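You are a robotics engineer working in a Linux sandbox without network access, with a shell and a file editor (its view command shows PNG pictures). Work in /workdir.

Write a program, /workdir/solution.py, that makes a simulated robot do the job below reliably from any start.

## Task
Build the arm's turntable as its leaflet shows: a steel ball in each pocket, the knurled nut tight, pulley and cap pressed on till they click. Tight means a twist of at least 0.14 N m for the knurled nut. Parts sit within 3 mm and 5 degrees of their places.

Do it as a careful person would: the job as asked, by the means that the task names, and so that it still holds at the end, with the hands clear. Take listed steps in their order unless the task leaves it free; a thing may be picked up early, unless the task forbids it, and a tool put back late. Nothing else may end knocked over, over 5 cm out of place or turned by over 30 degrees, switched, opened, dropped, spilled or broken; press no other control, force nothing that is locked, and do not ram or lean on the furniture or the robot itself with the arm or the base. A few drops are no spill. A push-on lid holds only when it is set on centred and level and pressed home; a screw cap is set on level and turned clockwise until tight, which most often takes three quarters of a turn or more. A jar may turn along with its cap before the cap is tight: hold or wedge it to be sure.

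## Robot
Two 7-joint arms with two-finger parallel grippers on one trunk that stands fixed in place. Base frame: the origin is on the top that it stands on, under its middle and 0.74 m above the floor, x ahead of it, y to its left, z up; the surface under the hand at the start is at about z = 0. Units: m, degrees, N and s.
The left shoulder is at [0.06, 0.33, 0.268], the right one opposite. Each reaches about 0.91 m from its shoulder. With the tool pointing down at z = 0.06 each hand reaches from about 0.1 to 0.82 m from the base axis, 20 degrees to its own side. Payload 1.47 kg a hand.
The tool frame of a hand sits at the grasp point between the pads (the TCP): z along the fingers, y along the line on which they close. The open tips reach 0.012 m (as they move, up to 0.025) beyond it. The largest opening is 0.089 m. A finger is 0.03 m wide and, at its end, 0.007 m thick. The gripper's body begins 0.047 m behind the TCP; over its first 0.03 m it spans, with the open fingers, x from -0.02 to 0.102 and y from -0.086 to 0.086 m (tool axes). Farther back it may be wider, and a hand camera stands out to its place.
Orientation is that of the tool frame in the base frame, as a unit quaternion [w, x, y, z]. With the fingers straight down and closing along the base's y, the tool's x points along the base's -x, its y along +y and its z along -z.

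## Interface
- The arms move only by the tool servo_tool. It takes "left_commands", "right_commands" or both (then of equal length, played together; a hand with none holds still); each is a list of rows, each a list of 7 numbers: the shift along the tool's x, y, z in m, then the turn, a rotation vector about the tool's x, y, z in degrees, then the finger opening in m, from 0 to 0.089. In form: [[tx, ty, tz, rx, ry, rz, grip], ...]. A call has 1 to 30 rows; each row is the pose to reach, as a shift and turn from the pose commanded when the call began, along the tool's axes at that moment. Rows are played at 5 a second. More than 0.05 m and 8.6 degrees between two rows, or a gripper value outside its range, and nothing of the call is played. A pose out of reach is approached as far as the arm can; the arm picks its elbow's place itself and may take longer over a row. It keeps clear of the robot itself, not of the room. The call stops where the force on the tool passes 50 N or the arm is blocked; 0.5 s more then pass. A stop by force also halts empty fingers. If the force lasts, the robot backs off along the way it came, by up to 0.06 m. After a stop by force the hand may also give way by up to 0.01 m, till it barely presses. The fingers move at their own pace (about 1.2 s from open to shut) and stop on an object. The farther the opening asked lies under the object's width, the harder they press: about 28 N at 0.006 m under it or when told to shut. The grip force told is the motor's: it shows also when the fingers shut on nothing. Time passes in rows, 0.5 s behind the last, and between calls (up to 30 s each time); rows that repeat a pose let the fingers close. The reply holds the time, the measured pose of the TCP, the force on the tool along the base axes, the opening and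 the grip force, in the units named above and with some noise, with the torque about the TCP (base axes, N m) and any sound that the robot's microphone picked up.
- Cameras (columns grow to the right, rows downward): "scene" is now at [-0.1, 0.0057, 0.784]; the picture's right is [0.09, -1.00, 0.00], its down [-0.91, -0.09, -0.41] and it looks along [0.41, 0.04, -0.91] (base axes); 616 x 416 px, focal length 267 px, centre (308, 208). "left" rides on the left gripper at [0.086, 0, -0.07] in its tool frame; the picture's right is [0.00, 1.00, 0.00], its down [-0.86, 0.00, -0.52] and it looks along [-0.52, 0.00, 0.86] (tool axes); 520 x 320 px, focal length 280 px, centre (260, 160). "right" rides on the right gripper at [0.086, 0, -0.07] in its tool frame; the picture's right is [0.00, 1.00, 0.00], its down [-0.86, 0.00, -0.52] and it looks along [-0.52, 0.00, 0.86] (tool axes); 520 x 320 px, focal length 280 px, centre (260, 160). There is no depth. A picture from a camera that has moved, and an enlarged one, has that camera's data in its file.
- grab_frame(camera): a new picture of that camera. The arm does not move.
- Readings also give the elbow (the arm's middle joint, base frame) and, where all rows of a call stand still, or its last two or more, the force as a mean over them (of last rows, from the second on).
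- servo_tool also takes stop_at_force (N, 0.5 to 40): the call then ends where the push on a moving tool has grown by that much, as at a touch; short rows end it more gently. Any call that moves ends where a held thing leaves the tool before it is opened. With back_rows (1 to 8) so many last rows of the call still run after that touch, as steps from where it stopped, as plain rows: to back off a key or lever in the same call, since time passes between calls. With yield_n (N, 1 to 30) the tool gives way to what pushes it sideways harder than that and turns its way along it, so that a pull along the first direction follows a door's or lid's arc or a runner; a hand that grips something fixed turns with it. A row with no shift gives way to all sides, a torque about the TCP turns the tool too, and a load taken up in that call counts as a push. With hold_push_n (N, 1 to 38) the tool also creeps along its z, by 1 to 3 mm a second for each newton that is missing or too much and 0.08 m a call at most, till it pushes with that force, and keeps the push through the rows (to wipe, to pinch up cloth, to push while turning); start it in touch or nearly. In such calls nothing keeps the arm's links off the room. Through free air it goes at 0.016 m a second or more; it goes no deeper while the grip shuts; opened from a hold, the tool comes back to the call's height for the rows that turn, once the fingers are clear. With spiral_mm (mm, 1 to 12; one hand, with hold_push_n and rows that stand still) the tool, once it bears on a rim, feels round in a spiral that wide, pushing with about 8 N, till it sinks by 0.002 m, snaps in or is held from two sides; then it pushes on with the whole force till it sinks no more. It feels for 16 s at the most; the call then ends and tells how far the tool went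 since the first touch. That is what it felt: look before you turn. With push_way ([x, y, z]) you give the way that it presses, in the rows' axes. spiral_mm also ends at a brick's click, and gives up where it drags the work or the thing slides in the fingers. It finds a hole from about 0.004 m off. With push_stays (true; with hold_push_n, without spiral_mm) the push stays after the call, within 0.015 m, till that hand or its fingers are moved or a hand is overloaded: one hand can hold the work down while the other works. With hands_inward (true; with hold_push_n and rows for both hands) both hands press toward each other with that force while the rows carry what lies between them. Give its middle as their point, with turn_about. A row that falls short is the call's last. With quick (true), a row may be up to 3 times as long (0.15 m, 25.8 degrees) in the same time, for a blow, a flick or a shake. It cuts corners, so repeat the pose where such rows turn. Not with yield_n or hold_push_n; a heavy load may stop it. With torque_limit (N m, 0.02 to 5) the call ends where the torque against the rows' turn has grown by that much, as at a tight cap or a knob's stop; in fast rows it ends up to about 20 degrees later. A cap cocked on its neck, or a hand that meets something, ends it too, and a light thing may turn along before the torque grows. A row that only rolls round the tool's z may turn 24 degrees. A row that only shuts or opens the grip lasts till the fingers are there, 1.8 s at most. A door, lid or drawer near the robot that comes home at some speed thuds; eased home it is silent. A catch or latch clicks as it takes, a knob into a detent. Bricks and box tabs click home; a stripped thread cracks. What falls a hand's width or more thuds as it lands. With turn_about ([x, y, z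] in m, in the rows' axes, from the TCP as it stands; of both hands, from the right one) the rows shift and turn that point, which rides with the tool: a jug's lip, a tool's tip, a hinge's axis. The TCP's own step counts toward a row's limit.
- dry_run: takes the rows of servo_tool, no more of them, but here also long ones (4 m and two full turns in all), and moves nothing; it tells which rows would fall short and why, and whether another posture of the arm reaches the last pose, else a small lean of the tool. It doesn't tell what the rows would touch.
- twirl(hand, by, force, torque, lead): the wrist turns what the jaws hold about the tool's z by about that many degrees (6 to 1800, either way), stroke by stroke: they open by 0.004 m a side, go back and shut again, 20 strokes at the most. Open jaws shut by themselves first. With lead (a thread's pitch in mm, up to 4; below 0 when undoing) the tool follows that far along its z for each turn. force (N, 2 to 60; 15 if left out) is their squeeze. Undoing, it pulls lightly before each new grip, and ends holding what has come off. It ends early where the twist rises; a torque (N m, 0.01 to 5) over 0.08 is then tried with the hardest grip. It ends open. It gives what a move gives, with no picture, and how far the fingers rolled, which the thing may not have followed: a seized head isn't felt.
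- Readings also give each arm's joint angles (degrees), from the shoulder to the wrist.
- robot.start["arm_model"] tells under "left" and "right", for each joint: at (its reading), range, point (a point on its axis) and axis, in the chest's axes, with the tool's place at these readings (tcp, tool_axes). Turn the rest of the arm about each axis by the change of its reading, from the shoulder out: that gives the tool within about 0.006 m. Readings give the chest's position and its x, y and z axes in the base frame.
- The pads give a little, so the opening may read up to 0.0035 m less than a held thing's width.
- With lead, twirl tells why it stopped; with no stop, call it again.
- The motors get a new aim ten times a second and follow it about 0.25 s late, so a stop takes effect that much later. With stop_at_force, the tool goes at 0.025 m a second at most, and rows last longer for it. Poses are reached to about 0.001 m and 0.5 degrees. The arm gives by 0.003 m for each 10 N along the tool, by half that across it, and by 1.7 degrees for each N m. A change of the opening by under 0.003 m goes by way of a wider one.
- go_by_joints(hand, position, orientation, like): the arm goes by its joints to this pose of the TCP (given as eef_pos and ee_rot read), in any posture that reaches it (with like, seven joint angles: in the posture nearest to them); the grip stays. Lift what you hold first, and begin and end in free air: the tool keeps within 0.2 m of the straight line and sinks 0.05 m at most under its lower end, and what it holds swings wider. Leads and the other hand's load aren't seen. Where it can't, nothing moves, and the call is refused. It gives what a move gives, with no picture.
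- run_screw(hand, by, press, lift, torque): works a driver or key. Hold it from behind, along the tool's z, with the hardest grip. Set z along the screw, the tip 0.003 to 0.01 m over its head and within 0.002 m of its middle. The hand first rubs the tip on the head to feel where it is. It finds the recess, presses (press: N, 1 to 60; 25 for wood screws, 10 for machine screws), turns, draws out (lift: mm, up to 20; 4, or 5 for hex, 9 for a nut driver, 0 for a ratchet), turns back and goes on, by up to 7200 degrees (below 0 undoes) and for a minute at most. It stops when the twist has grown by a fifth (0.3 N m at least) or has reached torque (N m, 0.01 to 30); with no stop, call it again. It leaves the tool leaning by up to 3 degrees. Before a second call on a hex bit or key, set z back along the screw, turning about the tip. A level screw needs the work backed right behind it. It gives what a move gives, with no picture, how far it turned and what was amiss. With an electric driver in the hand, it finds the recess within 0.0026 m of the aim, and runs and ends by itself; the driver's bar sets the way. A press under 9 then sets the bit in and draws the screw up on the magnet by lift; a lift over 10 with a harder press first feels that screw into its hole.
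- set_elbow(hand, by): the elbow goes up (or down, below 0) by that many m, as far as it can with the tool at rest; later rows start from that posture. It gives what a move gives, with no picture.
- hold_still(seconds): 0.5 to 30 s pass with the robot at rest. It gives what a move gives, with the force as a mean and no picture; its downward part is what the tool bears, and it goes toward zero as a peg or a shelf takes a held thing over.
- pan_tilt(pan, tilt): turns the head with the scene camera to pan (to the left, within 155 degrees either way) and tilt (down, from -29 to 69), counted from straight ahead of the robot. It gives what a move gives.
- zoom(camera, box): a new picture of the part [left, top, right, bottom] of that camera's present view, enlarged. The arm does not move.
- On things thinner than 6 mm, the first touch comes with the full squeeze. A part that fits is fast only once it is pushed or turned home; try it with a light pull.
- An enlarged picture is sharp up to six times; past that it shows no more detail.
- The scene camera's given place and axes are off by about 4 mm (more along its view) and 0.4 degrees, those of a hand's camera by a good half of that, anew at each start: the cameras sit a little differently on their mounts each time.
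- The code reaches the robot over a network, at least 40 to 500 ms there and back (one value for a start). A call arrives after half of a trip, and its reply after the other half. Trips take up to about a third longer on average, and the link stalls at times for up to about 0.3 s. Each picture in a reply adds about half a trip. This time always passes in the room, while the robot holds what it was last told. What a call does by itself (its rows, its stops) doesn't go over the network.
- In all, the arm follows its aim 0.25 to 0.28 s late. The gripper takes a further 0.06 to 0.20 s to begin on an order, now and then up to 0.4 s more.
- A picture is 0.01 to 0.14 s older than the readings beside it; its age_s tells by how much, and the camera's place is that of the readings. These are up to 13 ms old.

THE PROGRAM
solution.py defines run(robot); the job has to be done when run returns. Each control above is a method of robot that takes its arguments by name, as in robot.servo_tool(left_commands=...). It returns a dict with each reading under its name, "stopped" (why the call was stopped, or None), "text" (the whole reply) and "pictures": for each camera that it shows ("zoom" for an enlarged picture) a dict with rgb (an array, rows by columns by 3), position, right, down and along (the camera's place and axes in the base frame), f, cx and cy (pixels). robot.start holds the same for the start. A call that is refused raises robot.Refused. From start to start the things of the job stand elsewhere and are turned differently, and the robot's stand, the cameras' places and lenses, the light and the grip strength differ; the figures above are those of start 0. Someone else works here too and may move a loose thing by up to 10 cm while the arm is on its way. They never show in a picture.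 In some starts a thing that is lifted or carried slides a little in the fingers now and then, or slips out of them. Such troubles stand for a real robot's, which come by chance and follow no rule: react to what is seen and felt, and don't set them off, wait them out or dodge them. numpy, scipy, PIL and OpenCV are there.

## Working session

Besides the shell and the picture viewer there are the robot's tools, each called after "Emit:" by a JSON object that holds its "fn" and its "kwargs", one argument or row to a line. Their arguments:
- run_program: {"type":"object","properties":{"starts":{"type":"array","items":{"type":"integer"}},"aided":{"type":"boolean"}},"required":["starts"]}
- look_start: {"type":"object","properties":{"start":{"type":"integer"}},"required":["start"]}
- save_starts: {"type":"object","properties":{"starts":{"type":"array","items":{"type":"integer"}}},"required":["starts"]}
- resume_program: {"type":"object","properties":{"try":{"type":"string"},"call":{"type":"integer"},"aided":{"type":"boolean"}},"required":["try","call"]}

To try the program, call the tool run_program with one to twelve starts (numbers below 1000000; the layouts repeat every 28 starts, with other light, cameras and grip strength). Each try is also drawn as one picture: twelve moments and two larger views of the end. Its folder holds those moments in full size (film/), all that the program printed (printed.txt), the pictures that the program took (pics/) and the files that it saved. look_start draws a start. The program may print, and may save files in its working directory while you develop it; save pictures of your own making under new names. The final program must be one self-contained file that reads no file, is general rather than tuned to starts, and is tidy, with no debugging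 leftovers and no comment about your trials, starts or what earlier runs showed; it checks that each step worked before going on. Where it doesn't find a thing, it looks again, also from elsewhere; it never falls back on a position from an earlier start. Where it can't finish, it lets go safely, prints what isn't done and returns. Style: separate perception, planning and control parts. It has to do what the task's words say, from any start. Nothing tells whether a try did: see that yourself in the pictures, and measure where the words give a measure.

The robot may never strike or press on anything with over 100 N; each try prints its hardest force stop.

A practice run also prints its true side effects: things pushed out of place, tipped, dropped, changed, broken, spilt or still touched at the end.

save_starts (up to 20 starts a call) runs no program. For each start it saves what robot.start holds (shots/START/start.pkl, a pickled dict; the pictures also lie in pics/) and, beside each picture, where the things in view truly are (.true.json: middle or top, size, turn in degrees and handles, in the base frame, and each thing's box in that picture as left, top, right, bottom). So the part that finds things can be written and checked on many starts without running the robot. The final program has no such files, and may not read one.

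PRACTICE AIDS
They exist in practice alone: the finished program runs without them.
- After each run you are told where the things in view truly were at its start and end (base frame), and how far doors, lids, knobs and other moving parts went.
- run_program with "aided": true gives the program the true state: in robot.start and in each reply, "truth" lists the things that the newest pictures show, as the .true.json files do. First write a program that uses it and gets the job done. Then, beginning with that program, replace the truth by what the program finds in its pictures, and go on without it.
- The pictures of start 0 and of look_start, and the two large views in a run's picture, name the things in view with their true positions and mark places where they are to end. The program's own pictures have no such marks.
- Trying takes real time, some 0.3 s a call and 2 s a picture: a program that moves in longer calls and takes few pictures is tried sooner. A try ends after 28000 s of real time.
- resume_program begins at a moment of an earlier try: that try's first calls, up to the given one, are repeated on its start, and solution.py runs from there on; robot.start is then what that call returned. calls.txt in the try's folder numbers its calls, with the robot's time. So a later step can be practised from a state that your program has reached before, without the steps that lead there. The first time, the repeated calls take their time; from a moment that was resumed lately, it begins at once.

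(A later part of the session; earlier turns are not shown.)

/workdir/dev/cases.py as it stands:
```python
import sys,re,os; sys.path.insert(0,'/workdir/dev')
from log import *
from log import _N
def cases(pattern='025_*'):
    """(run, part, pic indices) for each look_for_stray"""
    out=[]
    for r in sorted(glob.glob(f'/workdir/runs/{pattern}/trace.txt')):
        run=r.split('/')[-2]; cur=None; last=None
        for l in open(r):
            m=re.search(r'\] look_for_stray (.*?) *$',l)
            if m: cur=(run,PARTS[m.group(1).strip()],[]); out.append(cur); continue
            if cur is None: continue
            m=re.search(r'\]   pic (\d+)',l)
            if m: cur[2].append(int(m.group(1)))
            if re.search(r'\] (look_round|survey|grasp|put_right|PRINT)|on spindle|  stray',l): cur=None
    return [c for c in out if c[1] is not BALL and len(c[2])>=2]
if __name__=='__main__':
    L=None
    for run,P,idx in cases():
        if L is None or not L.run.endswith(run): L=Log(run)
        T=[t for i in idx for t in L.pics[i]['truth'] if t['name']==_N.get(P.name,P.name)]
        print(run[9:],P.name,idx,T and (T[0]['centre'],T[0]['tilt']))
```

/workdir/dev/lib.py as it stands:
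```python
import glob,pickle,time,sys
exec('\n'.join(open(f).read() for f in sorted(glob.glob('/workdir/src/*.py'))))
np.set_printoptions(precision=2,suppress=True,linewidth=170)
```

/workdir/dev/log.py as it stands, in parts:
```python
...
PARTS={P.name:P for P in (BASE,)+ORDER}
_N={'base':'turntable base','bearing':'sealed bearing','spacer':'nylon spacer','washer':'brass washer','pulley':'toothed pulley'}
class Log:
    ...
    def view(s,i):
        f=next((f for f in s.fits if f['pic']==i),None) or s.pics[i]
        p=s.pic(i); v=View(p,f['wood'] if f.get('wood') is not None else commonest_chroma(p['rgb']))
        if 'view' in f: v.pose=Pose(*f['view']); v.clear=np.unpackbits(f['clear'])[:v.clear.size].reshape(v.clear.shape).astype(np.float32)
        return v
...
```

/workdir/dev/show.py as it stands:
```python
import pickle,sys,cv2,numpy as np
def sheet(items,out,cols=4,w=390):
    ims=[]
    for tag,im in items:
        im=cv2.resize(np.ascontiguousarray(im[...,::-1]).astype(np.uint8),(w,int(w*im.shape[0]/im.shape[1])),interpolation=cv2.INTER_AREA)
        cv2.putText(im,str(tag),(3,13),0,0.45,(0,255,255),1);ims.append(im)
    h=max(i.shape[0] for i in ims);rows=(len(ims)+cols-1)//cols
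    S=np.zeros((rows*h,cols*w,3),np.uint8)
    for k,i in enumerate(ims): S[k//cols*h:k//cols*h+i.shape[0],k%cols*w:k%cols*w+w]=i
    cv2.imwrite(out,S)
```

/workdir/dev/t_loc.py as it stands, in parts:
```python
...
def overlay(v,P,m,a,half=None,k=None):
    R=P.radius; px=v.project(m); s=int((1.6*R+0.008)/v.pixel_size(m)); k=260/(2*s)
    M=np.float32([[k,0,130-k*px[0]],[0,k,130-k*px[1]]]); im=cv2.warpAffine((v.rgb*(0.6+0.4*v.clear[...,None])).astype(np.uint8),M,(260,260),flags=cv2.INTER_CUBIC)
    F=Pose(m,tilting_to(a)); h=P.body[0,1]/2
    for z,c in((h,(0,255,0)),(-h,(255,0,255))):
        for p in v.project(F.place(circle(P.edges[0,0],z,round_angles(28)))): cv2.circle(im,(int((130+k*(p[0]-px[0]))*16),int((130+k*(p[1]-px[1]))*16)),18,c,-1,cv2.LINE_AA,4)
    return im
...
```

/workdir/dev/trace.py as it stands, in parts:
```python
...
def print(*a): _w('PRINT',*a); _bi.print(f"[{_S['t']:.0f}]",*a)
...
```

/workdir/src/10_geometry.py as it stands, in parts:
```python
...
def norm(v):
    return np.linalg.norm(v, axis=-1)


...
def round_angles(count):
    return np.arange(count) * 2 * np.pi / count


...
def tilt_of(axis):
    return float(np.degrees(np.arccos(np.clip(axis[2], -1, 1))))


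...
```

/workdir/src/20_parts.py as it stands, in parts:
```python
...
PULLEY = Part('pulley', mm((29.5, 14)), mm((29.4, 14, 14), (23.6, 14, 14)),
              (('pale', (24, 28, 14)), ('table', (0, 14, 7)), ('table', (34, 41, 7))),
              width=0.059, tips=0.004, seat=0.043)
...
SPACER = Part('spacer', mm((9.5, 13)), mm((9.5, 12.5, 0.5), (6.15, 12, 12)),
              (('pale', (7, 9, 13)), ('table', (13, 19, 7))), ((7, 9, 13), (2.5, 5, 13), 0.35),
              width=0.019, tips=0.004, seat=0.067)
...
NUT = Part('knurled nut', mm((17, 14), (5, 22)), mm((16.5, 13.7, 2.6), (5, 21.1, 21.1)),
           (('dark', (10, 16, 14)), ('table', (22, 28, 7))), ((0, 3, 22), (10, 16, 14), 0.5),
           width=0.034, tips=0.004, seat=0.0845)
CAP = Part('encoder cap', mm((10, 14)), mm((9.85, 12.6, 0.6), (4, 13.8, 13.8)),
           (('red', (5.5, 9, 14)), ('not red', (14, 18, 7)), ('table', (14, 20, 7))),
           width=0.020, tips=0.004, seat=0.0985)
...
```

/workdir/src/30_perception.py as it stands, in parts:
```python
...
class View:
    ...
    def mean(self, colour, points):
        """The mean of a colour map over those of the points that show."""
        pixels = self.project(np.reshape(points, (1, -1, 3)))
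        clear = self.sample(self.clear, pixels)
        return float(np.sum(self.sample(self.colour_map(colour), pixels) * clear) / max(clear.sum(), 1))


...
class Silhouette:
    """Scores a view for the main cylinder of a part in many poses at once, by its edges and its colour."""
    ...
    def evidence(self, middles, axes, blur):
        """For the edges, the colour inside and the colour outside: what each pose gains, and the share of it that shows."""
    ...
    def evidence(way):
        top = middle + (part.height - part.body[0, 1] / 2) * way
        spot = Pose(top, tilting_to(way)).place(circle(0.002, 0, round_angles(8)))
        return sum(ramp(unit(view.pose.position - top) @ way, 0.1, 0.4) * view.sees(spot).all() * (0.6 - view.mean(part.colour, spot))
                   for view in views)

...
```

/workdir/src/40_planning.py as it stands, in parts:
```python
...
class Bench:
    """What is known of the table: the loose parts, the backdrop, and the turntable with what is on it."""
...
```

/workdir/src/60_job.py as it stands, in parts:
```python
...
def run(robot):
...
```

Emit:
{"fn": "run_program", "kwargs": {
  "starts": [28,29,31,33,38,41],
  "aided": true
}}

```text
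start 28: the program ran to its end; ended at 3101 s after 1671 calls; force stops 0; side effects: none; picture: runs/026_start28/film.png
truly, at the start (base frame, m): turntable base middle [0.225, 0.032, 0.046], turned 8.0 degrees; ball cage middle [0.209, 0.224, 0.009], turned 92.0 degrees; steel ball middle [0.114, -0.077, 0.01], turned 4.0 degrees; steel ball middle [0.425, -0.056, 0.01], turned -133.0 degrees; steel ball middle [0.341, -0.138, 0.014], turned -142.0 degrees; steel ball middle [0.413, -0.125, 0.01], turned -86.0 degrees; steel ball middle [0.337, -0.299, 0.01], turned 12.0 degrees; steel ball middle [0.334, -0.037, 0.01], turned -146.0 degrees; steel ball middle [0.404, -0.175, 0.01], turned -92.0 degrees; steel ball middle [0.045, -0.152, 0.01], turned -25.0 degrees; platter middle [0.378, 0.309, 0.014], turned 180.0 degrees; sealed bearing middle [0.439, -0.005, 0.005], turned -61.0 degrees; nylon spacer middle [0.387, -0.289, 0.007], turned 64.0 degrees; brass washer middle [0.289, -0.147, 0.01], turned -109.0 degrees; toothed pulley middle [0.344, 0.167, 0.007], turned -101.0 degrees; knurled nut middle [0.411, -0.235, 0.011], turned -46.0 degrees
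truly, at the end (base frame, m): turntable base middle [0.225, 0.032, 0.046], turned 8.0 degrees; ball cage middle [0.159, 0.308, 0.009], turned 95.0 degrees; steel ball middle [0.283, -0.261, 0.01], turned 166.0 degrees; steel ball middle [0.268, -0.332, 0.01], turned 126.0 degrees; steel ball middle [0.114, -0.077, 0.01], turned 4.0 degrees; steel ball middle [0.425, -0.056, 0.01], turned -133.0 degrees; steel ball middle [0.341, -0.138, 0.014], turned -142.0 degrees; steel ball middle [0.413, -0.125, 0.01], turned -86.0 degrees; steel ball middle [0.337, -0.299, 0.01], turned 12.0 degrees; steel ball middle [0.334, -0.037, 0.01], turned -146.0 degrees; steel ball middle [0.404, -0.175, 0.01], turned -92.0 degrees; steel ball middle [0.045, -0.152, 0.01], turned -25.0 degrees; platter middle [0.378, 0.309, 0.014], turned 180.0 degrees; sealed bearing middle [0.405, 0.012, 0.005], turned -62.0 degrees; brass washer middle [0.289, -0.147, 0.01], turned -109.0 degrees; toothed pulley middle [0.344, 0.167, 0.007], turned -101.0 degrees
[2873] knurled nut STUCK no knurled nut is to be seen
[2954] spacer stands after 0 
[2999] encoder cap the right hand did not get there
[3001] encoder cap the right hand did not get there
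[3003] encoder cap the right hand did not get there
[3005] encoder cap the right hand did not get there
[3007] encoder cap the right hand did not get there
[3009] encoder cap the right hand did not get there
[3011] encoder cap the right hand did not get there
[3011] encoder cap GAVE UP
[3044] ball cage stands after 0 err[0.6, 0.8, 0.0] z0.0 tilt0
[3091] bearing stands after 0 err[0.2, -0.2, 0.0] z0.0 tilt0

start 29: the program ran to its end; ended at 3956 s after 1673 calls; force stops 0; side effects: none; picture: runs/026_start29/film.png
truly, at the start (base frame, m): turntable base middle [0.336, 0.039, 0.046], turned 167.0 degrees; ball cage middle [0.266, 0.234, 0.009], turned 164.0 degrees; steel ball middle [0.16, -0.091, 0.01], turned -53.0 degrees; steel ball middle [0.093, -0.112, 0.01], turned -37.0 degrees; steel ball middle [0.238, -0.291, 0.01], turned -16.0 degrees; steel ball middle [0.448, -0.222, 0.01], turned -39.0 degrees; steel ball middle [0.171, 0.018, 0.01], turned -14.0 degrees; steel ball middle [0.51, -0.154, 0.01], turned -83.0 degrees; steel ball middle [0.188, -0.28, 0.01], turned 42.0 degrees; steel ball middle [0.222, 0.033, 0.01], turned 60.0 degrees; steel ball middle [0.213, -0.098, 0.01], turned -6.0 degrees; steel ball middle [0.432, -0.128, 0.01], turned 25.0 degrees; platter middle [0.554, 0.224, 0.014], turned 157.0 degrees; sealed bearing middle [0.417, -0.303, 0.005], turned 49.0 degrees; nylon spacer middle [0.251, -0.071, 0.007], turned -3.0 degrees; brass washer middle [0.317, -0.219, 0.006], turned -85.0 degrees
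truly, at the end (base frame, m): turntable base middle [0.336, 0.039, 0.046], turned 167.0 degrees; ball cage middle [0.266, 0.234, 0.009], turned 164.0 degrees; steel ball middle [0.16, -0.091, 0.01], turned -53.0 degrees; steel ball middle [0.093, -0.112, 0.01], turned -37.0 degrees; steel ball middle [0.238, -0.291, 0.01], turned -16.0 degrees; steel ball middle [0.448, -0.222, 0.01], turned -39.0 degrees; steel ball middle [0.169, 0.014, 0.01], turned -16.0 degrees; steel ball middle [0.51, -0.154, 0.01], turned -83.0 degrees; steel ball middle [0.188, -0.28, 0.01], turned 42.0 degrees; steel ball middle [0.222, 0.033, 0.01], turned 60.0 degrees; steel ball middle [0.213, -0.098, 0.01], turned -6.0 degrees; steel ball middle [0.432, -0.128, 0.01], turned 25.0 degrees; platter middle [0.45, 0.289, 0.021], turned -154.0 degrees; sealed bearing middle [0.417, -0.303, 0.005], turned 49.0 degrees; nylon spacer middle [0.3, -0.092, 0.007], turned -132.0 degrees; brass washer middle [0.314, -0.219, 0.006], turned -86.0 degrees
[298] spacer stands after 1 err[-0.7, 0.3, 0.0] z0.0 tilt0
[326] encoder cap stands after 0 
[432] platter stands after 1 err[45.0, 184.9, -123.0] z0.123 tilt10
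[3840] knurled nut STUCK no knurled nut is to be seen
[3938] washer stands after 0 err[-0.2, 1.4, -4.0] z0.004 tilt0

start 31: the program ran to its end; ended at 801 s after 360 calls; force stops 0; side effects: none; picture: runs/026_start31/film.png
truly, at the start (base frame, m): turntable base middle [0.191, -0.017, 0.046], turned -3.0 degrees; ball cage middle [0.28, 0.211, 0.009], turned 19.0 degrees; steel ball middle [0.374, 0.043, 0.01], turned -69.0 degrees; steel ball middle [0.087, -0.075, 0.01], turned -157.0 degrees; steel ball middle [0.138, -0.241, 0.01], turned -64.0 degrees; steel ball middle [0.255, -0.309, 0.01], turned -52.0 degrees; steel ball middle [0.231, 0.094, 0.01], turned 59.0 degrees; steel ball middle [0.33, 0.023, 0.01], turned 12.0 degrees; steel ball middle [0.292, -0.029, 0.01], turned -145.0 degrees; steel ball middle [0.244, -0.391, 0.01], turned -73.0 degrees; steel ball middle [0.201, -0.158, 0.01], turned 48.0 degrees; platter middle [0.458, 0.199, 0.014], turned -86.0 degrees; sealed bearing middle [0.494, -0.035, 0.005], turned 80.0 degrees; nylon spacer middle [0.343, -0.043, 0.007], turned -53.0 degrees; brass washer middle [0.358, -0.184, 0.006], turned -84.0 degrees; toothed pulley middle [0.418, -0.062, 0.007], turned 46.0 degrees
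truly, at the end (base frame, m): 
[129] spacer stands after 0 err[-0.3, -0.6, 0.0] z0.0 tilt180
[435] encoder cap the fingers did not close on it
[546] encoder cap stands after 5 
[677] platter stands after 1 err[224.2, 183.5, -111.0] z0.111 tilt47
[712] knurled nut the right hand did not get there
[714] knurled nut the right hand did not get there
[716] knurled nut the right hand did not get there
[719] knurled nut the right hand did not get there
[721] knurled nut the right hand did not get there
[723] knurled nut the right hand did not get there
[725] knurled nut the right hand did not get there
[725] knurled nut GAVE UP
[780] washer stands after 0

start 33: the program ran to its end; ended at 625 s after 279 calls; force stops 0; side effects: none; picture: runs/026_start33/film.png
truly, at the start (base frame, m): turntable base middle [0.224, -0.016, 0.046], turned 61.0 degrees; ball cage middle [0.222, 0.17, 0.009], turned 84.0 degrees; steel ball middle [0.355, -0.168, 0.014], turned -81.0 degrees; steel ball middle [0.478, -0.146, 0.01], turned -32.0 degrees; steel ball middle [0.407, -0.282, 0.01], turned -117.0 degrees; steel ball middle [0.451, -0.092, 0.01], turned 141.0 degrees; steel ball middle [0.411, 0.135, 0.01], turned -81.0 degrees; steel ball middle [0.395, -0.385, 0.01], turned -76.0 degrees; steel ball middle [0.495, -0.022, 0.01], turned 65.0 degrees; platter middle [0.567, 0.23, 0.014], turned -77.0 degrees; sealed bearing middle [0.318, -0.352, 0.005], turned -67.0 degrees; nylon spacer middle [0.48, 0.116, 0.007], turned -106.0 degrees; brass washer middle [0.269, -0.179, 0.006], turned -126.0 degrees; toothed pulley middle [0.461, 0.047, 0.007], turned -77.0 degrees; knurled nut middle [0.354, -0.014, 0.011], turned 175.0 degrees; encoder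 cap middle [0.496, -0.206, 0.007], turned -169.0 degrees
truly, at the end (base frame, m): turntable base middle [0.224, -0.016, 0.046], turned 61.0 degrees; ball cage middle [0.223, 0.17, 0.009], turned 83.0 degrees; steel ball middle [0.145, -0.166, 0.01], turned 113.0 degrees; steel ball middle [0.282, -0.295, 0.01], turned -134.0 degrees; steel ball middle [0.355, -0.168, 0.014], turned -81.0 degrees; steel ball middle [0.478, -0.146, 0.01], turned -32.0 degrees; steel ball middle [0.407, -0.282, 0.01], turned -117.0 degrees; steel ball middle [0.084, -0.13, 0.01], turned -38.0 degrees; steel ball middle [0.451, -0.092, 0.01], turned 141.0 degrees; steel ball middle [0.412, 0.137, 0.01], turned -80.0 degrees; steel ball middle [0.395, -0.385, 0.01], turned -76.0 degrees; steel ball middle [0.495, -0.022, 0.01], turned 65.0 degrees; platter middle [0.567, 0.23, 0.014], turned -77.0 degrees; sealed bearing middle [0.318, -0.352, 0.005], turned -67.0 degrees; nylon spacer middle [0.406, -0.089, 0.007], turned -76.0 degrees; brass washer middle [0.269, -0.179, 0.006], turned -126.0 degrees
[256] encoder cap stands after 2 err[0.4, -0.8, 0.0] z0.0 tilt0
[322] ball cage stands after 0 err[0.6, -0.7, 0.0] z0.0 tilt0
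[474] spacer stands after 1 err[-0.2, -0.7, 0.0] z0.0 tilt0
[546] knurled nut stands after 0 err[0.5, -0.3, 0.0] z0.0 tilt0
[614] pulley stands after 0 err[0.2, -0.5, 0.0] z0.0 tilt0

start 38: the program ran to its end; ended at 582 s after 286 calls; force stops 0; side effects: none; picture: runs/026_start38/film.png
truly, at the start (base frame, m): turntable base middle [0.314, -0.408, 0.046], turned -90.0 degrees; ball cage middle [0.236, -0.185, 0.009], turned -136.0 degrees; steel ball middle [0.436, -0.641, 0.01], turned -24.0 degrees; steel ball middle [0.097, -0.527, 0.01], turned 137.0 degrees; steel ball middle [0.478, -0.445, 0.01], turned -17.0 degrees; steel ball middle [0.115, -0.691, 0.01], turned 33.0 degrees; steel ball middle [0.277, -0.742, 0.01], turned -124.0 degrees; steel ball middle [0.501, -0.535, 0.01], turned -171.0 degrees; steel ball middle [0.507, -0.602, 0.01], turned 152.0 degrees; steel ball middle [0.316, -0.563, 0.014], turned -21.0 degrees; steel ball middle [0.337, -0.726, 0.01], turned 167.0 degrees; platter middle [0.449, -0.183, 0.014], turned 133.0 degrees; sealed bearing middle [0.207, -0.363, 0.005], turned -166.0 degrees; brass washer middle [0.349, -0.612, 0.007], turned -89.0 degrees; toothed pulley middle [0.482, -0.365, 0.007], turned -42.0 degrees; knurled nut middle [0.427, -0.572, 0.011], turned 176.0 degrees
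truly, at the end (base frame, m): turntable base middle [0.314, -0.408, 0.046], turned -90.0 degrees; ball cage middle [0.249, -0.208, 0.009], turned -135.0 degrees; steel ball middle [0.436, -0.641, 0.01], turned -24.0 degrees; steel ball middle [0.097, -0.527, 0.01], turned 137.0 degrees; steel ball middle [0.479, -0.444, 0.01], turned -16.0 degrees; steel ball middle [0.425, -0.47, 0.01], turned -127.0 degrees; steel ball middle [0.115, -0.691, 0.01], turned 33.0 degrees; steel ball middle [0.277, -0.742, 0.01], turned -124.0 degrees; steel ball middle [0.501, -0.535, 0.01], turned -171.0 degrees; steel ball middle [0.316, -0.563, 0.014], turned -21.0 degrees; steel ball middle [0.337, -0.726, 0.01], turned 171.0 degrees; platter middle [0.449, -0.183, 0.014], turned 133.0 degrees; sealed bearing middle [0.207, -0.363, 0.005], turned -166.0 degrees; nylon spacer middle [0.467, -0.469, 0.007], turned -177.0 degrees; brass washer middle [0.349, -0.612, 0.007], turned -89.0 degrees; toothed pulley middle [0.579, -0.286, 0.009], turned -135.0 degrees
[201] encoder cap stands after 1 err[0.7, -0.1, 0.0] z0.0 tilt0
[318] ball cage stands after 1 err[-38.0, 126.4, -126.0] z0.126 tilt12
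[371] spacer stands after 0 err[0.5, 0.2, 0.0] z0.0 tilt180
[459] knurled nut stands after 0 err[4.8, 3.6, 5.0] z-0.005 tilt32
[567] pulley stands after 0 err[2.3, 2.5, 1.0] z-0.001 tilt3

start 41: the program ran to its end; ended at 765 s after 361 calls; force stops 0; side effects: none; picture: runs/026_start41/film.png
truly, at the start (base frame, m): turntable base middle [0.313, 0.005, 0.046], turned -91.0 degrees; ball cage middle [0.168, 0.209, 0.009], turned -86.0 degrees; steel ball middle [0.224, 0.109, 0.01], turned 108.0 degrees; steel ball middle [0.169, -0.212, 0.01], turned 180.0 degrees; steel ball middle [0.318, 0.118, 0.01], turned 21.0 degrees; steel ball middle [0.403, -0.285, 0.01], turned -116.0 degrees; steel ball middle [0.223, -0.115, 0.01], turned 174.0 degrees; steel ball middle [0.123, -0.139, 0.01], turned 121.0 degrees; steel ball middle [0.32, -0.098, 0.01], turned 40.0 degrees; steel ball middle [0.456, 0.074, 0.01], turned -9.0 degrees; steel ball middle [0.118, 0.023, 0.01], turned -110.0 degrees; steel ball middle [0.347, -0.301, 0.01], turned -28.0 degrees; platter middle [0.513, 0.226, 0.014], turned -142.0 degrees; sealed bearing middle [0.498, -0.131, 0.005], turned 84.0 degrees; nylon spacer middle [0.437, -0.128, 0.007], turned 31.0 degrees; brass washer middle [0.355, -0.227, 0.007], turned -74.0 degrees
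truly, at the end (base frame, m): turntable base middle [0.246, -0.017, 0.046], turned -90.0 degrees; ball cage middle [0.168, 0.209, 0.009], turned -86.0 degrees; steel ball middle [0.224, 0.109, 0.01], turned 108.0 degrees; steel ball middle [0.169, -0.212, 0.01], turned 180.0 degrees; steel ball middle [0.353, 0.327, 0.01], turned -9.0 degrees; steel ball middle [0.403, -0.285, 0.01], turned -116.0 degrees; steel ball middle [0.223, -0.115, 0.01], turned 174.0 degrees; steel ball middle [0.123, -0.139, 0.01], turned 121.0 degrees; steel ball middle [0.32, -0.098, 0.01], turned 40.0 degrees; steel ball middle [0.456, 0.074, 0.01], turned -9.0 degrees; steel ball middle [0.118, 0.023, 0.01], turned -110.0 degrees; steel ball middle [0.347, -0.301, 0.01], turned -28.0 degrees; platter middle [0.513, 0.225, 0.014], turned -126.0 degrees; sealed bearing middle [0.498, -0.131, 0.005], turned 84.0 degrees; nylon spacer middle [0.415, 0.1, 0.007], turned -133.0 degrees; brass washer middle [0.356, -0.232, 0.006], turned -75.0 degrees
[164] spacer stands after 0 err[-1.0, 0.2, 0.0] z0.0 tilt180
[490] encoder cap stands after 4 
[602] platter stands after 1 err[202.6, 173.6, -123.0] z0.123 tilt3
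[636] knurled nut the left hand did not get there
[638] knurled nut the left hand did not get there
[641] knurled nut the left hand did not get there
[643] knurled nut the left hand did not get there
[645] knurled nut the left hand did not get there
[647] knurled nut the left hand did not get there
[650] knurled nut the left hand did not get there
[650] knurled nut GAVE UP
[722] washer it did not come up with the hand
[747] washer stands after 1 err[-0.6, -0.4, -4.0] z0.004 tilt0
```

```bash
cd /workdir; for s in 28 29 31 33 38 41; do echo == $s; grep -E 'RECOGNISE|DROP|FOOL|drop failed' runs/026_start$s/trace.txt | sed 's/   RECOGNISE//; s/\.0\b//g; s/, /,/g; s/ c[0-9]*\]/]/' | cut -c1-150 | awk '!/TRUE \[\]/ || n++<5' | head -34; done
```

```text
== 28
[90s] DROP knurled nut
[108s] knurled nut 5 pics to 29 0.04 ([363,79,9],'tilt',148,'score',0.77,'stray') TRUE ([364,79,11],149)
[167s] knurled nut 5 pics to 35 0.04 ([424,209,16],'tilt',83,'score',0.64,'stray') TRUE ([424,207,17],90)
[192s] knurled nut 5 pics to 41 0.04 ([424,210,17],'tilt',90,'score',0.66,'stray') TRUE ([424,207,17],90)
[215s] knurled nut 5 pics to 46 0.09 ([424,208,16],'tilt',84,'score',0.72,'stray') TRUE ([424,207,17],90)
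[239s] knurled nut 5 pics to 51 0.04 ([424,210,17],'tilt',90,'score',0.65,'stray') TRUE ([424,207,17],90)
[282s] knurled nut 5 pics to 62 0.04 ([283,-398,7],'tilt',81,'score',0.22,'stray') TRUE ([424,207,17],90)
[304s] knurled nut 5 pics to 67 0.04 ([319,413,1],'tilt',73,'score',0.35,'stray') TRUE ([424,207,17],90)
[343s] knurled nut 5 pics to 75 0.04 ([214,547,5],'tilt',35,'score',0.3,'stray') TRUE ([424,207,17],90)
[366s] knurled nut 5 pics to 81 0.04 ([259,-428,22],'tilt',89,'score',0.23,'stray') TRUE ([424,207,17],90)
[396s] knurled nut 5 pics to 87 0.04 ([290,48,1],'tilt',92,'score',0.38,'stray') TRUE ([424,207,17],90)
[428s] knurled nut 5 pics to 93 0.04 ([422,-406,-13],'tilt',92,'score',0.24,'stray') TRUE ([424,207,17],90)
[449s] knurled nut 5 pics to 98 0.04 ([454,-472,79],'tilt',67,'score',0.22,'stray') TRUE ([424,207,17],90)
[468s] knurled nut 5 pics to 103 0.04 ([369,-426,6],'tilt',70,'score',0.18,'stray') TRUE ([424,207,17],90)
[492s] knurled nut 5 pics to 109 0.04 ([426,202,17],'tilt',90,'score',0.65,'stray') TRUE ([424,207,17],90)
[515s] knurled nut 5 pics to 114 0.04 ([258,-429,23],'tilt',90,'score',0.23,'stray') TRUE ([424,207,17],90)
[533s] knurled nut 5 pics to 119 0.04 ([414,-401,1],'tilt',91,'score',0.24,'stray') TRUE ([424,207,17],90)
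[576s] knurled nut 5 pics to 127 0.04 ([265,550,11],'tilt',84,'score',0.56,'stray') TRUE ([424,207,17],90)
[593s] knurled nut 5 pics to 132 0.09 ([229,67,25],'tilt',54,'score',0.39,'stray') TRUE ([424,207,17],90)
[620s] knurled nut 5 pics to 137 0.04 ([291,20,2],'tilt',91,'score',0.39,'stray') TRUE ([424,207,17],90)
[646s] knurled nut 5 pics to 142 0.04 ([401,404,6],'tilt',21,'score',0.39,'stray') TRUE ([424,207,17],90)
[681s] knurled nut 5 pics to 153 0.04 ([304,-397,-6],'tilt',92,'score',0.22,'stray') TRUE ([424,207,17],90)
[703s] knurled nut 5 pics to 159 0.04 ([44,-27,16],'tilt',58,'score',0.54,'stray') TRUE ([424,207,17],90)
[727s] knurled nut 5 pics to 164 0.04 None TRUE ([424,207,17],90)
[743s] knurled nut 5 pics to 169 0.04 ([455,-472,79],'tilt',66,'score',0.23,'stray') TRUE ([424,207,17],90)
[770s] knurled nut 5 pics to 175 0.04 ([188,-19,-0],'tilt',70,'score',0.44,'stray') TRUE ([424,207,17],90)
[791s] knurled nut 5 pics to 180 0.04 None TRUE ([424,207,17],90)
[805s] knurled nut 5 pics to 185 0.04 ([277,-393,-15],'tilt',92,'score',0.21,'stray') TRUE ([424,207,17],90)
[830s] knurled nut 5 pics to 191 0.04 ([266,-24,3],'tilt',84,'score',0.41,'stray') TRUE ([424,207,17],90)
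[851s] knurled nut 5 pics to 196 0.04 ([290,9,2],'tilt',86,'score',0.39,'stray') TRUE ([424,207,17],90)
[877s] knurled nut 5 pics to 201 0.04 ([196,-95,1],'tilt',26,'score',0.31,'stray') TRUE ([424,207,17],90)
[905s] knurled nut 5 pics to 207 0.04 ([561,-421,10],'tilt',77,'score',0.21,'stray') TRUE ([424,207,17],90)
[925s] knurled nut 5 pics to 212 0.04 ([405,-418,2],'tilt',86,'score',0.25,'stray') TRUE ([424,207,17],90)
[947s] knurled nut 5 pics to 217 0.04 ([505,-449,8],'tilt',84,'score',0.21,'stray') TRUE ([424,207,17],90)
== 29
[112s] DROP spacer
[139s] spacer 5 pics to 29 0.09 ([384,53,12],'tilt',86,'score',0.59,'stray') TRUE ([188,69,10],90)
[172s] spacer 5 pics to 34 0.04 ([384,52,15],'tilt',72,'score',0.55,'stray') TRUE ([188,69,10],90)
[201s] spacer 5 pics to 39 0.09 ([187,70,10],'tilt',86,'score',0.75,'stray') TRUE ([188,69,10],90)
[230s] spacer 5 pics to 44 0.04 ([187,70,10],'tilt',89,'score',0.78,'stray') TRUE ([188,69,10],90)
[298s] spacer 5 pics to 50 0.04 ([299,-92,6],'tilt',0,'score',0.86,'') TRUE ([300,-92,7],0)
[318s] PRINT drop failed its outline does not show where it should
[358s] DROP platter
[383s] platter 5 pics to 62 0.04 ([405,105,25],'tilt',9,'score',0.93,'stray') TRUE ([405,105,25],10)
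[474s] DROP knurled nut
[504s] knurled nut 5 pics to 73 0.04 ([435,157,8],'tilt',149,'score',0.72,'stray') TRUE []
[569s] knurled nut 5 pics to 79 0.04 ([424,-65,17],'tilt',90,'score',0.63,'stray') TRUE []
[607s] knurled nut 5 pics to 85 0.04 ([424,-65,17],'tilt',90,'score',0.65,'stray') TRUE []
[636s] knurled nut 5 pics to 90 0.04 ([428,25,111],'tilt',73,'score',0.4,'stray') TRUE []
[665s] knurled nut 5 pics to 95 0.09 ([424,-66,18],'tilt',88,'score',0.69,'stray') TRUE []
[3877s] DROP washer
[3900s] washer 5 pics to 736 0.09 None TRUE ([314,-219,6],0)
[3938s] washer 5 pics to 747 0.04 ([314,-218,2],'tilt',0,'score',0.96,'') TRUE ([314,-219,6],0)
== 31
[103s] DROP spacer
[129s] spacer 5 pics to 29 0.04 ([363,90,6],'tilt',0,'score',0.85,'') TRUE ([363,91,7],180)
[176s] DROP encoder cap
[207s] encoder cap 5 pics to 39 0.04 ([293,-123,6],'tilt',180,'score',0.82,'stray') TRUE []
[280s] encoder cap 5 pics to 45 0.04 ([304,87,11],'tilt',89,'score',0.78,'stray') TRUE []
[280s] FOOL
[340s] encoder cap 5 pics to 51 0.04 ([324,-82,6],'tilt',180,'score',0.85,'stray') TRUE []
[409s] encoder cap 5 pics to 57 0.04 ([308,85,10],'tilt',90,'score',0.8,'stray') TRUE []
[456s] encoder cap 5 pics to 62 0.04 ([309,120,64],'tilt',81,'score',0.23,'stray') TRUE []
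[588s] DROP platter
[612s] platter 5 pics to 83 0.04 ([235,14,58],'tilt',47,'score',0.84,'stray') TRUE ([234,14,58],47)
[710s] DROP knurled nut
[759s] DROP washer
== 33
[104s] DROP encoder cap
[126s] encoder cap 5 pics to 29 0.04 ([439,108,6],'tilt',180,'score',0.86,'stray') TRUE ([439,109,7],180)
[194s] encoder cap 5 pics to 35 0.04 ([351,75,10],'tilt',88,'score',0.78,'stray') TRUE ([351,76,10],90)
[256s] encoder cap 5 pics to 41 0.04 ([347,-97,7],'tilt',0,'score',0.91,'') TRUE ([347,-96,7],0)
[300s] DROP ball cage
[322s] ball cage 5 pics to 50 0.04 ([224,169,8],'tilt',0,'score',0.95,'') TRUE ([223,170,9],0)
[353s] DROP spacer
[379s] spacer 5 pics to 60 0.09 ([306,16,10],'tilt',87,'score',0.8,'stray') TRUE ([306,16,10],90)
[411s] spacer 5 pics to 65 0.04 ([306,16,10],'tilt',89,'score',0.77,'stray') TRUE ([306,16,10],90)
[474s] spacer 5 pics to 71 0.04 ([406,-90,6],'tilt',0,'score',0.88,'') TRUE ([406,-89,7],0)
[520s] DROP knurled nut
[546s] knurled nut 5 pics to 81 0.04 ([353,-5,11],'tilt',0,'score',0.79,'') TRUE ([352,-5,11],0)
[589s] DROP pulley
[614s] pulley 5 pics to 91 0.04 ([344,119,7],'tilt',0,'score',0.88,'') TRUE ([344,119,7],0)
== 38
[124s] DROP encoder cap
[146s] encoder cap 5 pics to 37 0.04 ([406,-446,9],'tilt',87,'score',0.77,'stray') TRUE ([406,-447,10],90)
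[201s] encoder cap 5 pics to 43 0.04 ([404,-299,7],'tilt',0,'score',0.89,'') TRUE ([403,-299,7],0)
[249s] DROP ball cage
[267s] ball cage 5 pics to 52 0.04 ([289,-334,21],'tilt',12,'score',0.92,'stray') TRUE ([288,-335,22],12)
[347s] DROP spacer
[371s] spacer 5 pics to 63 0.04 ([468,-469,6],'tilt',0,'score',0.85,'') TRUE ([467,-469,7],180)
[416s] DROP knurled nut
[438s] knurled nut 5 pics to 73 0.04 ([376,-349,15],'tilt',32,'score',0.51,'stray') TRUE ([375,-349,15],32)
[459s] knurled nut 5 pics to 78 0.04 ([376,-349,15],'tilt',32,'score',0.5,'stray') TRUE ([375,-349,15],32)
[519s] DROP pulley
[544s] pulley 5 pics to 95 0.04 ([562,-234,120],'tilt',54,'score',0.36,'stray') TRUE ([579,-286,9],3)
[567s] pulley 5 pics to 100 0.04 ([562,-234,121],'tilt',52,'score',0.33,'stray') TRUE ([579,-286,9],3)
== 41
[142s] DROP spacer
[164s] spacer 5 pics to 41 0.04 ([414,100,6],'tilt',0,'score',0.86,'') TRUE ([415,100,7],180)
[207s] DROP encoder cap
[229s] encoder cap 5 pics to 51 0.04 ([454,-53,6],'tilt',180,'score',0.88,'stray') TRUE []
[295s] encoder cap 5 pics to 57 0.04 ([379,-74,11],'tilt',92,'score',0.76,'stray') TRUE []
[295s] FOOL
[355s] encoder cap 5 pics to 63 0.04 ([342,69,6],'tilt',180,'score',0.88,'stray') TRUE []
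[429s] encoder cap 5 pics to 69 0.04 ([282,161,9],'tilt',87,'score',0.77,'stray') TRUE []
[490s] encoder cap 5 pics to 75 0.04 ([356,62,7],'tilt',0,'score',0.92,'') TRUE []
[532s] DROP platter
[554s] platter 5 pics to 84 0.04 ([309,51,30],'tilt',0,'score',0.94,'stray') TRUE ([309,52,29],3)
[633s] DROP knurled nut
[670s] PRINT drop failed the fingers met something on the way down
[692s] washer 5 pics to 97 0.04 ([355,-228,10],'tilt',0,'score',0.93,'stray') TRUE ([355,-227,7],4)
[747s] washer 5 pics to 104 0.04 ([355,-232,2],'tilt',0,'score',0.91,'') TRUE ([356,-232,6],0)
```

```bash
cd /workdir; cat > dev/recs.py <<'E'
from t_loc import *
from log import _N
def records(pattern='026_*',limit=22):
    for r in sorted(glob.glob(f'/workdir/runs/{pattern}/log.pkl')):
        L=Log(r.split('/')[-2]); n=0
        for i,p in enumerate(L.pics):
            if 'rec' in p:
                R=p['rec']; P=PARTS[R['part']]; idx=list(range(i-R['n']+1,i+1)); n+=1
                if n>limit: break
                B=Bench(R['turntable']); B.mounted=[PARTS[m] for m in R['mounted']]; B.pockets=round_angles(10)
                T=[t for k in idx for t in L.pics[k]['truth'] if t['name']==_N.get(P.name,P.name)]
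                yield L,idx,P,R,B,(T[0] if T else None)
if __name__=='__main__':
    items=[]
    for L,idx,P,R,B,T in records():
        if not R['found']: continue
        f,a,s=R['found']; V=[L.view(i) for i in idx]; c=f+P.body[0,1]/2*a
        e=np.mean([Silhouette(v,P).evidence(c[None],a[None],0.0002)[...,0] for v in V],0)
        ok='?' if T is None else 'T' if norm(f+P.height/2*a-T['centre'])<0.008 else 'F'
        if P in (NUT,SPACER,CAP,PULLEY): print(L.run[-2:],idx[-1],P.name[-6:],ok,round(tilt_of(a)),round(s,2),e[:,0]/np.maximum(e[:,1],0.4),round(e[0,1],2))
        if (L.run[-2:],idx[-1]) in(('28',29),('28',35),('28',127),('29',34),('38',73),('31',57)): items+=[(f'{L.run[-2:]} {i}',overlay(v,P,c,a)) for i,v in zip(idx,V)]
    sheet(items,'m.png',cols=5,w=230)
E
python3 dev/recs.py | sort -k3,3 -k4,4 -k6,6n | awk '!($4=="F" && $6<0.35)'
```

```text
33 81 ed nut T 0 0.79 [0.79 0.96 0.19] 1.0
28 142 ed nut F 21 0.39 [0.43 0.24 0.  ] 1.0
38 73 ed nut T 32 0.51 [0.56 0.98 0.59] 1.0
38 78 ed nut T 32 0.5 [0.54 0.99 0.57] 1.0
28 75 ed nut F 35 0.3 [0.29 0.33 0.05] 1.0
28 132 ed nut F 54 0.39 [0.28 0.9  0.36] 1.0
28 159 ed nut F 58 0.54 [0.25 0.98 0.25] 1.0
28 98 ed nut F 67 0.22 [0.26 0.19 0.07] 0.7
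29 164 ed nut ? 69 0.34 [0.36 0.37 0.07] 0.61
28 103 ed nut F 70 0.18 [0.23 0.13 0.07] 0.95
28 67 ed nut F 73 0.35 [0.47 0.06 0.1 ] 1.0
29 90 ed nut ? 73 0.4 [0.34 0.73 0.18] 0.34
29 159 ed nut ? 75 0.27 [0.26 0.35 0.06] 0.59
29 138 ed nut ? 77 0.57 [0.61 0.54 0.08] 0.98
29 116 ed nut ? 78 0.6 [0.63 0.6  0.09] 0.94
29 126 ed nut ? 80 0.43 [0.34 0.74 0.11] 0.87
28 62 ed nut F 81 0.22 [0.24 0.23 0.06] 1.0
28 35 ed nut T 83 0.64 [0.56 0.95 0.11] 1.0
28 127 ed nut F 84 0.56 [0.59 0.56 0.08] 1.0
28 46 ed nut T 84 0.72 [0.67 0.96 0.12] 1.0
29 111 ed nut ? 85 0.35 [0.46 0.09 0.01] 1.0
29 121 ed nut ? 85 0.35 [0.49 0.04 0.01] 1.0
29 132 ed nut ? 85 0.34 [0.45 0.11 0.01] 1.0
29 95 ed nut ? 88 0.69 [0.64 0.86 0.06] 1.0
28 81 ed nut F 89 0.23 [0.23 0.31 0.07] 1.0
28 109 ed nut T 90 0.65 [0.58 0.95 0.11] 1.0
28 114 ed nut F 90 0.23 [0.23 0.31 0.07] 1.0
28 41 ed nut T 90 0.66 [0.58 0.96 0.11] 1.0
28 51 ed nut T 90 0.65 [0.58 0.94 0.11] 1.0
29 100 ed nut ? 90 0.62 [0.56 0.85 0.09] 1.0
29 154 ed nut ? 90 0.27 [0.22 0.37 0.  ] 0.57
29 79 ed nut ? 90 0.63 [0.57 0.86 0.09] 1.0
29 85 ed nut ? 90 0.65 [0.59 0.86 0.09] 1.0
28 119 ed nut F 91 0.24 [0.25 0.28 0.07] 1.0
28 137 ed nut F 91 0.39 [0.34 0.88 0.43] 0.92
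28 153 ed nut F 92 0.22 [0.23 0.25 0.05] 1.0
28 87 ed nut F 92 0.38 [0.35 0.88 0.48] 0.98
28 93 ed nut F 92 0.24 [0.21 0.37 0.06] 0.99
29 147 ed nut ? 145 0.57 [0.4  1.   0.64] 0.77
28 29 ed nut T 148 0.77 [0.75 0.98 0.15] 1.0
29 73 ed nut ? 149 0.72 [0.73 0.82 0.13] 1.0
31 74 er cap ? 0 0.91 [0.82 0.99 0.  ] 1.0
33 41 er cap T 0 0.91 [0.82 0.99 0.  ] 1.0
38 43 er cap T 0 0.89 [0.77 1.   0.  ] 1.0
41 75 er cap ? 0 0.92 [0.84 1.   0.  ] 1.0
31 62 er cap ? 81 0.23 [0.22 0.23 0.  ] 0.82
38 37 er cap T 87 0.77 [0.69 0.94 0.  ] 1.0
41 69 er cap ? 87 0.77 [0.69 0.96 0.  ] 1.0
31 68 er cap ? 88 0.78 [0.71 0.96 0.  ] 1.0
33 35 er cap T 88 0.78 [0.71 0.96 0.  ] 1.0
31 45 er cap ? 89 0.78 [0.7  0.98 0.  ] 1.0
31 57 er cap ? 90 0.8 [0.73 0.97 0.  ] 1.0
41 57 er cap ? 92 0.76 [0.67 0.96 0.  ] 1.0
31 39 er cap ? 180 0.82 [0.75 0.98 0.  ] 1.0
31 51 er cap ? 180 0.85 [0.79 0.98 0.  ] 1.0
33 29 er cap T 180 0.86 [0.8  0.99 0.  ] 1.0
41 51 er cap ? 180 0.88 [0.83 0.99 0.  ] 1.0
41 63 er cap ? 180 0.88 [0.82 1.   0.  ] 1.0
38 95 pulley F 54 0.36 [0.38 0.46 0.15] 0.38
33 91 pulley T 0 0.88 [0.85 0.89 0.  ] 1.0
29 34 spacer F 72 0.55 [0.33 0.91 0.06] 1.0
29 29 spacer F 86 0.59 [0.37 0.9  0.14] 1.0
29 39 spacer T 86 0.75 [0.71 0.86 0.02] 1.0
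33 65 spacer T 89 0.77 [0.74 0.83 0.  ] 1.0
29 44 spacer T 89 0.78 [0.74 0.85 0.  ] 1.0
33 60 spacer T 87 0.8 [0.77 0.87 0.  ] 1.0
31 29 spacer T 0 0.85 [0.86 0.77 0.  ] 1.0
38 63 spacer T 0 0.85 [0.85 0.76 0.  ] 1.0
29 50 spacer T 0 0.86 [0.85 0.81 0.  ] 1.0
41 41 spacer T 0 0.86 [0.82 0.78 0.  ] 1.0
33 71 spacer T 0 0.88 [0.83 0.8  0.  ] 1.0
```

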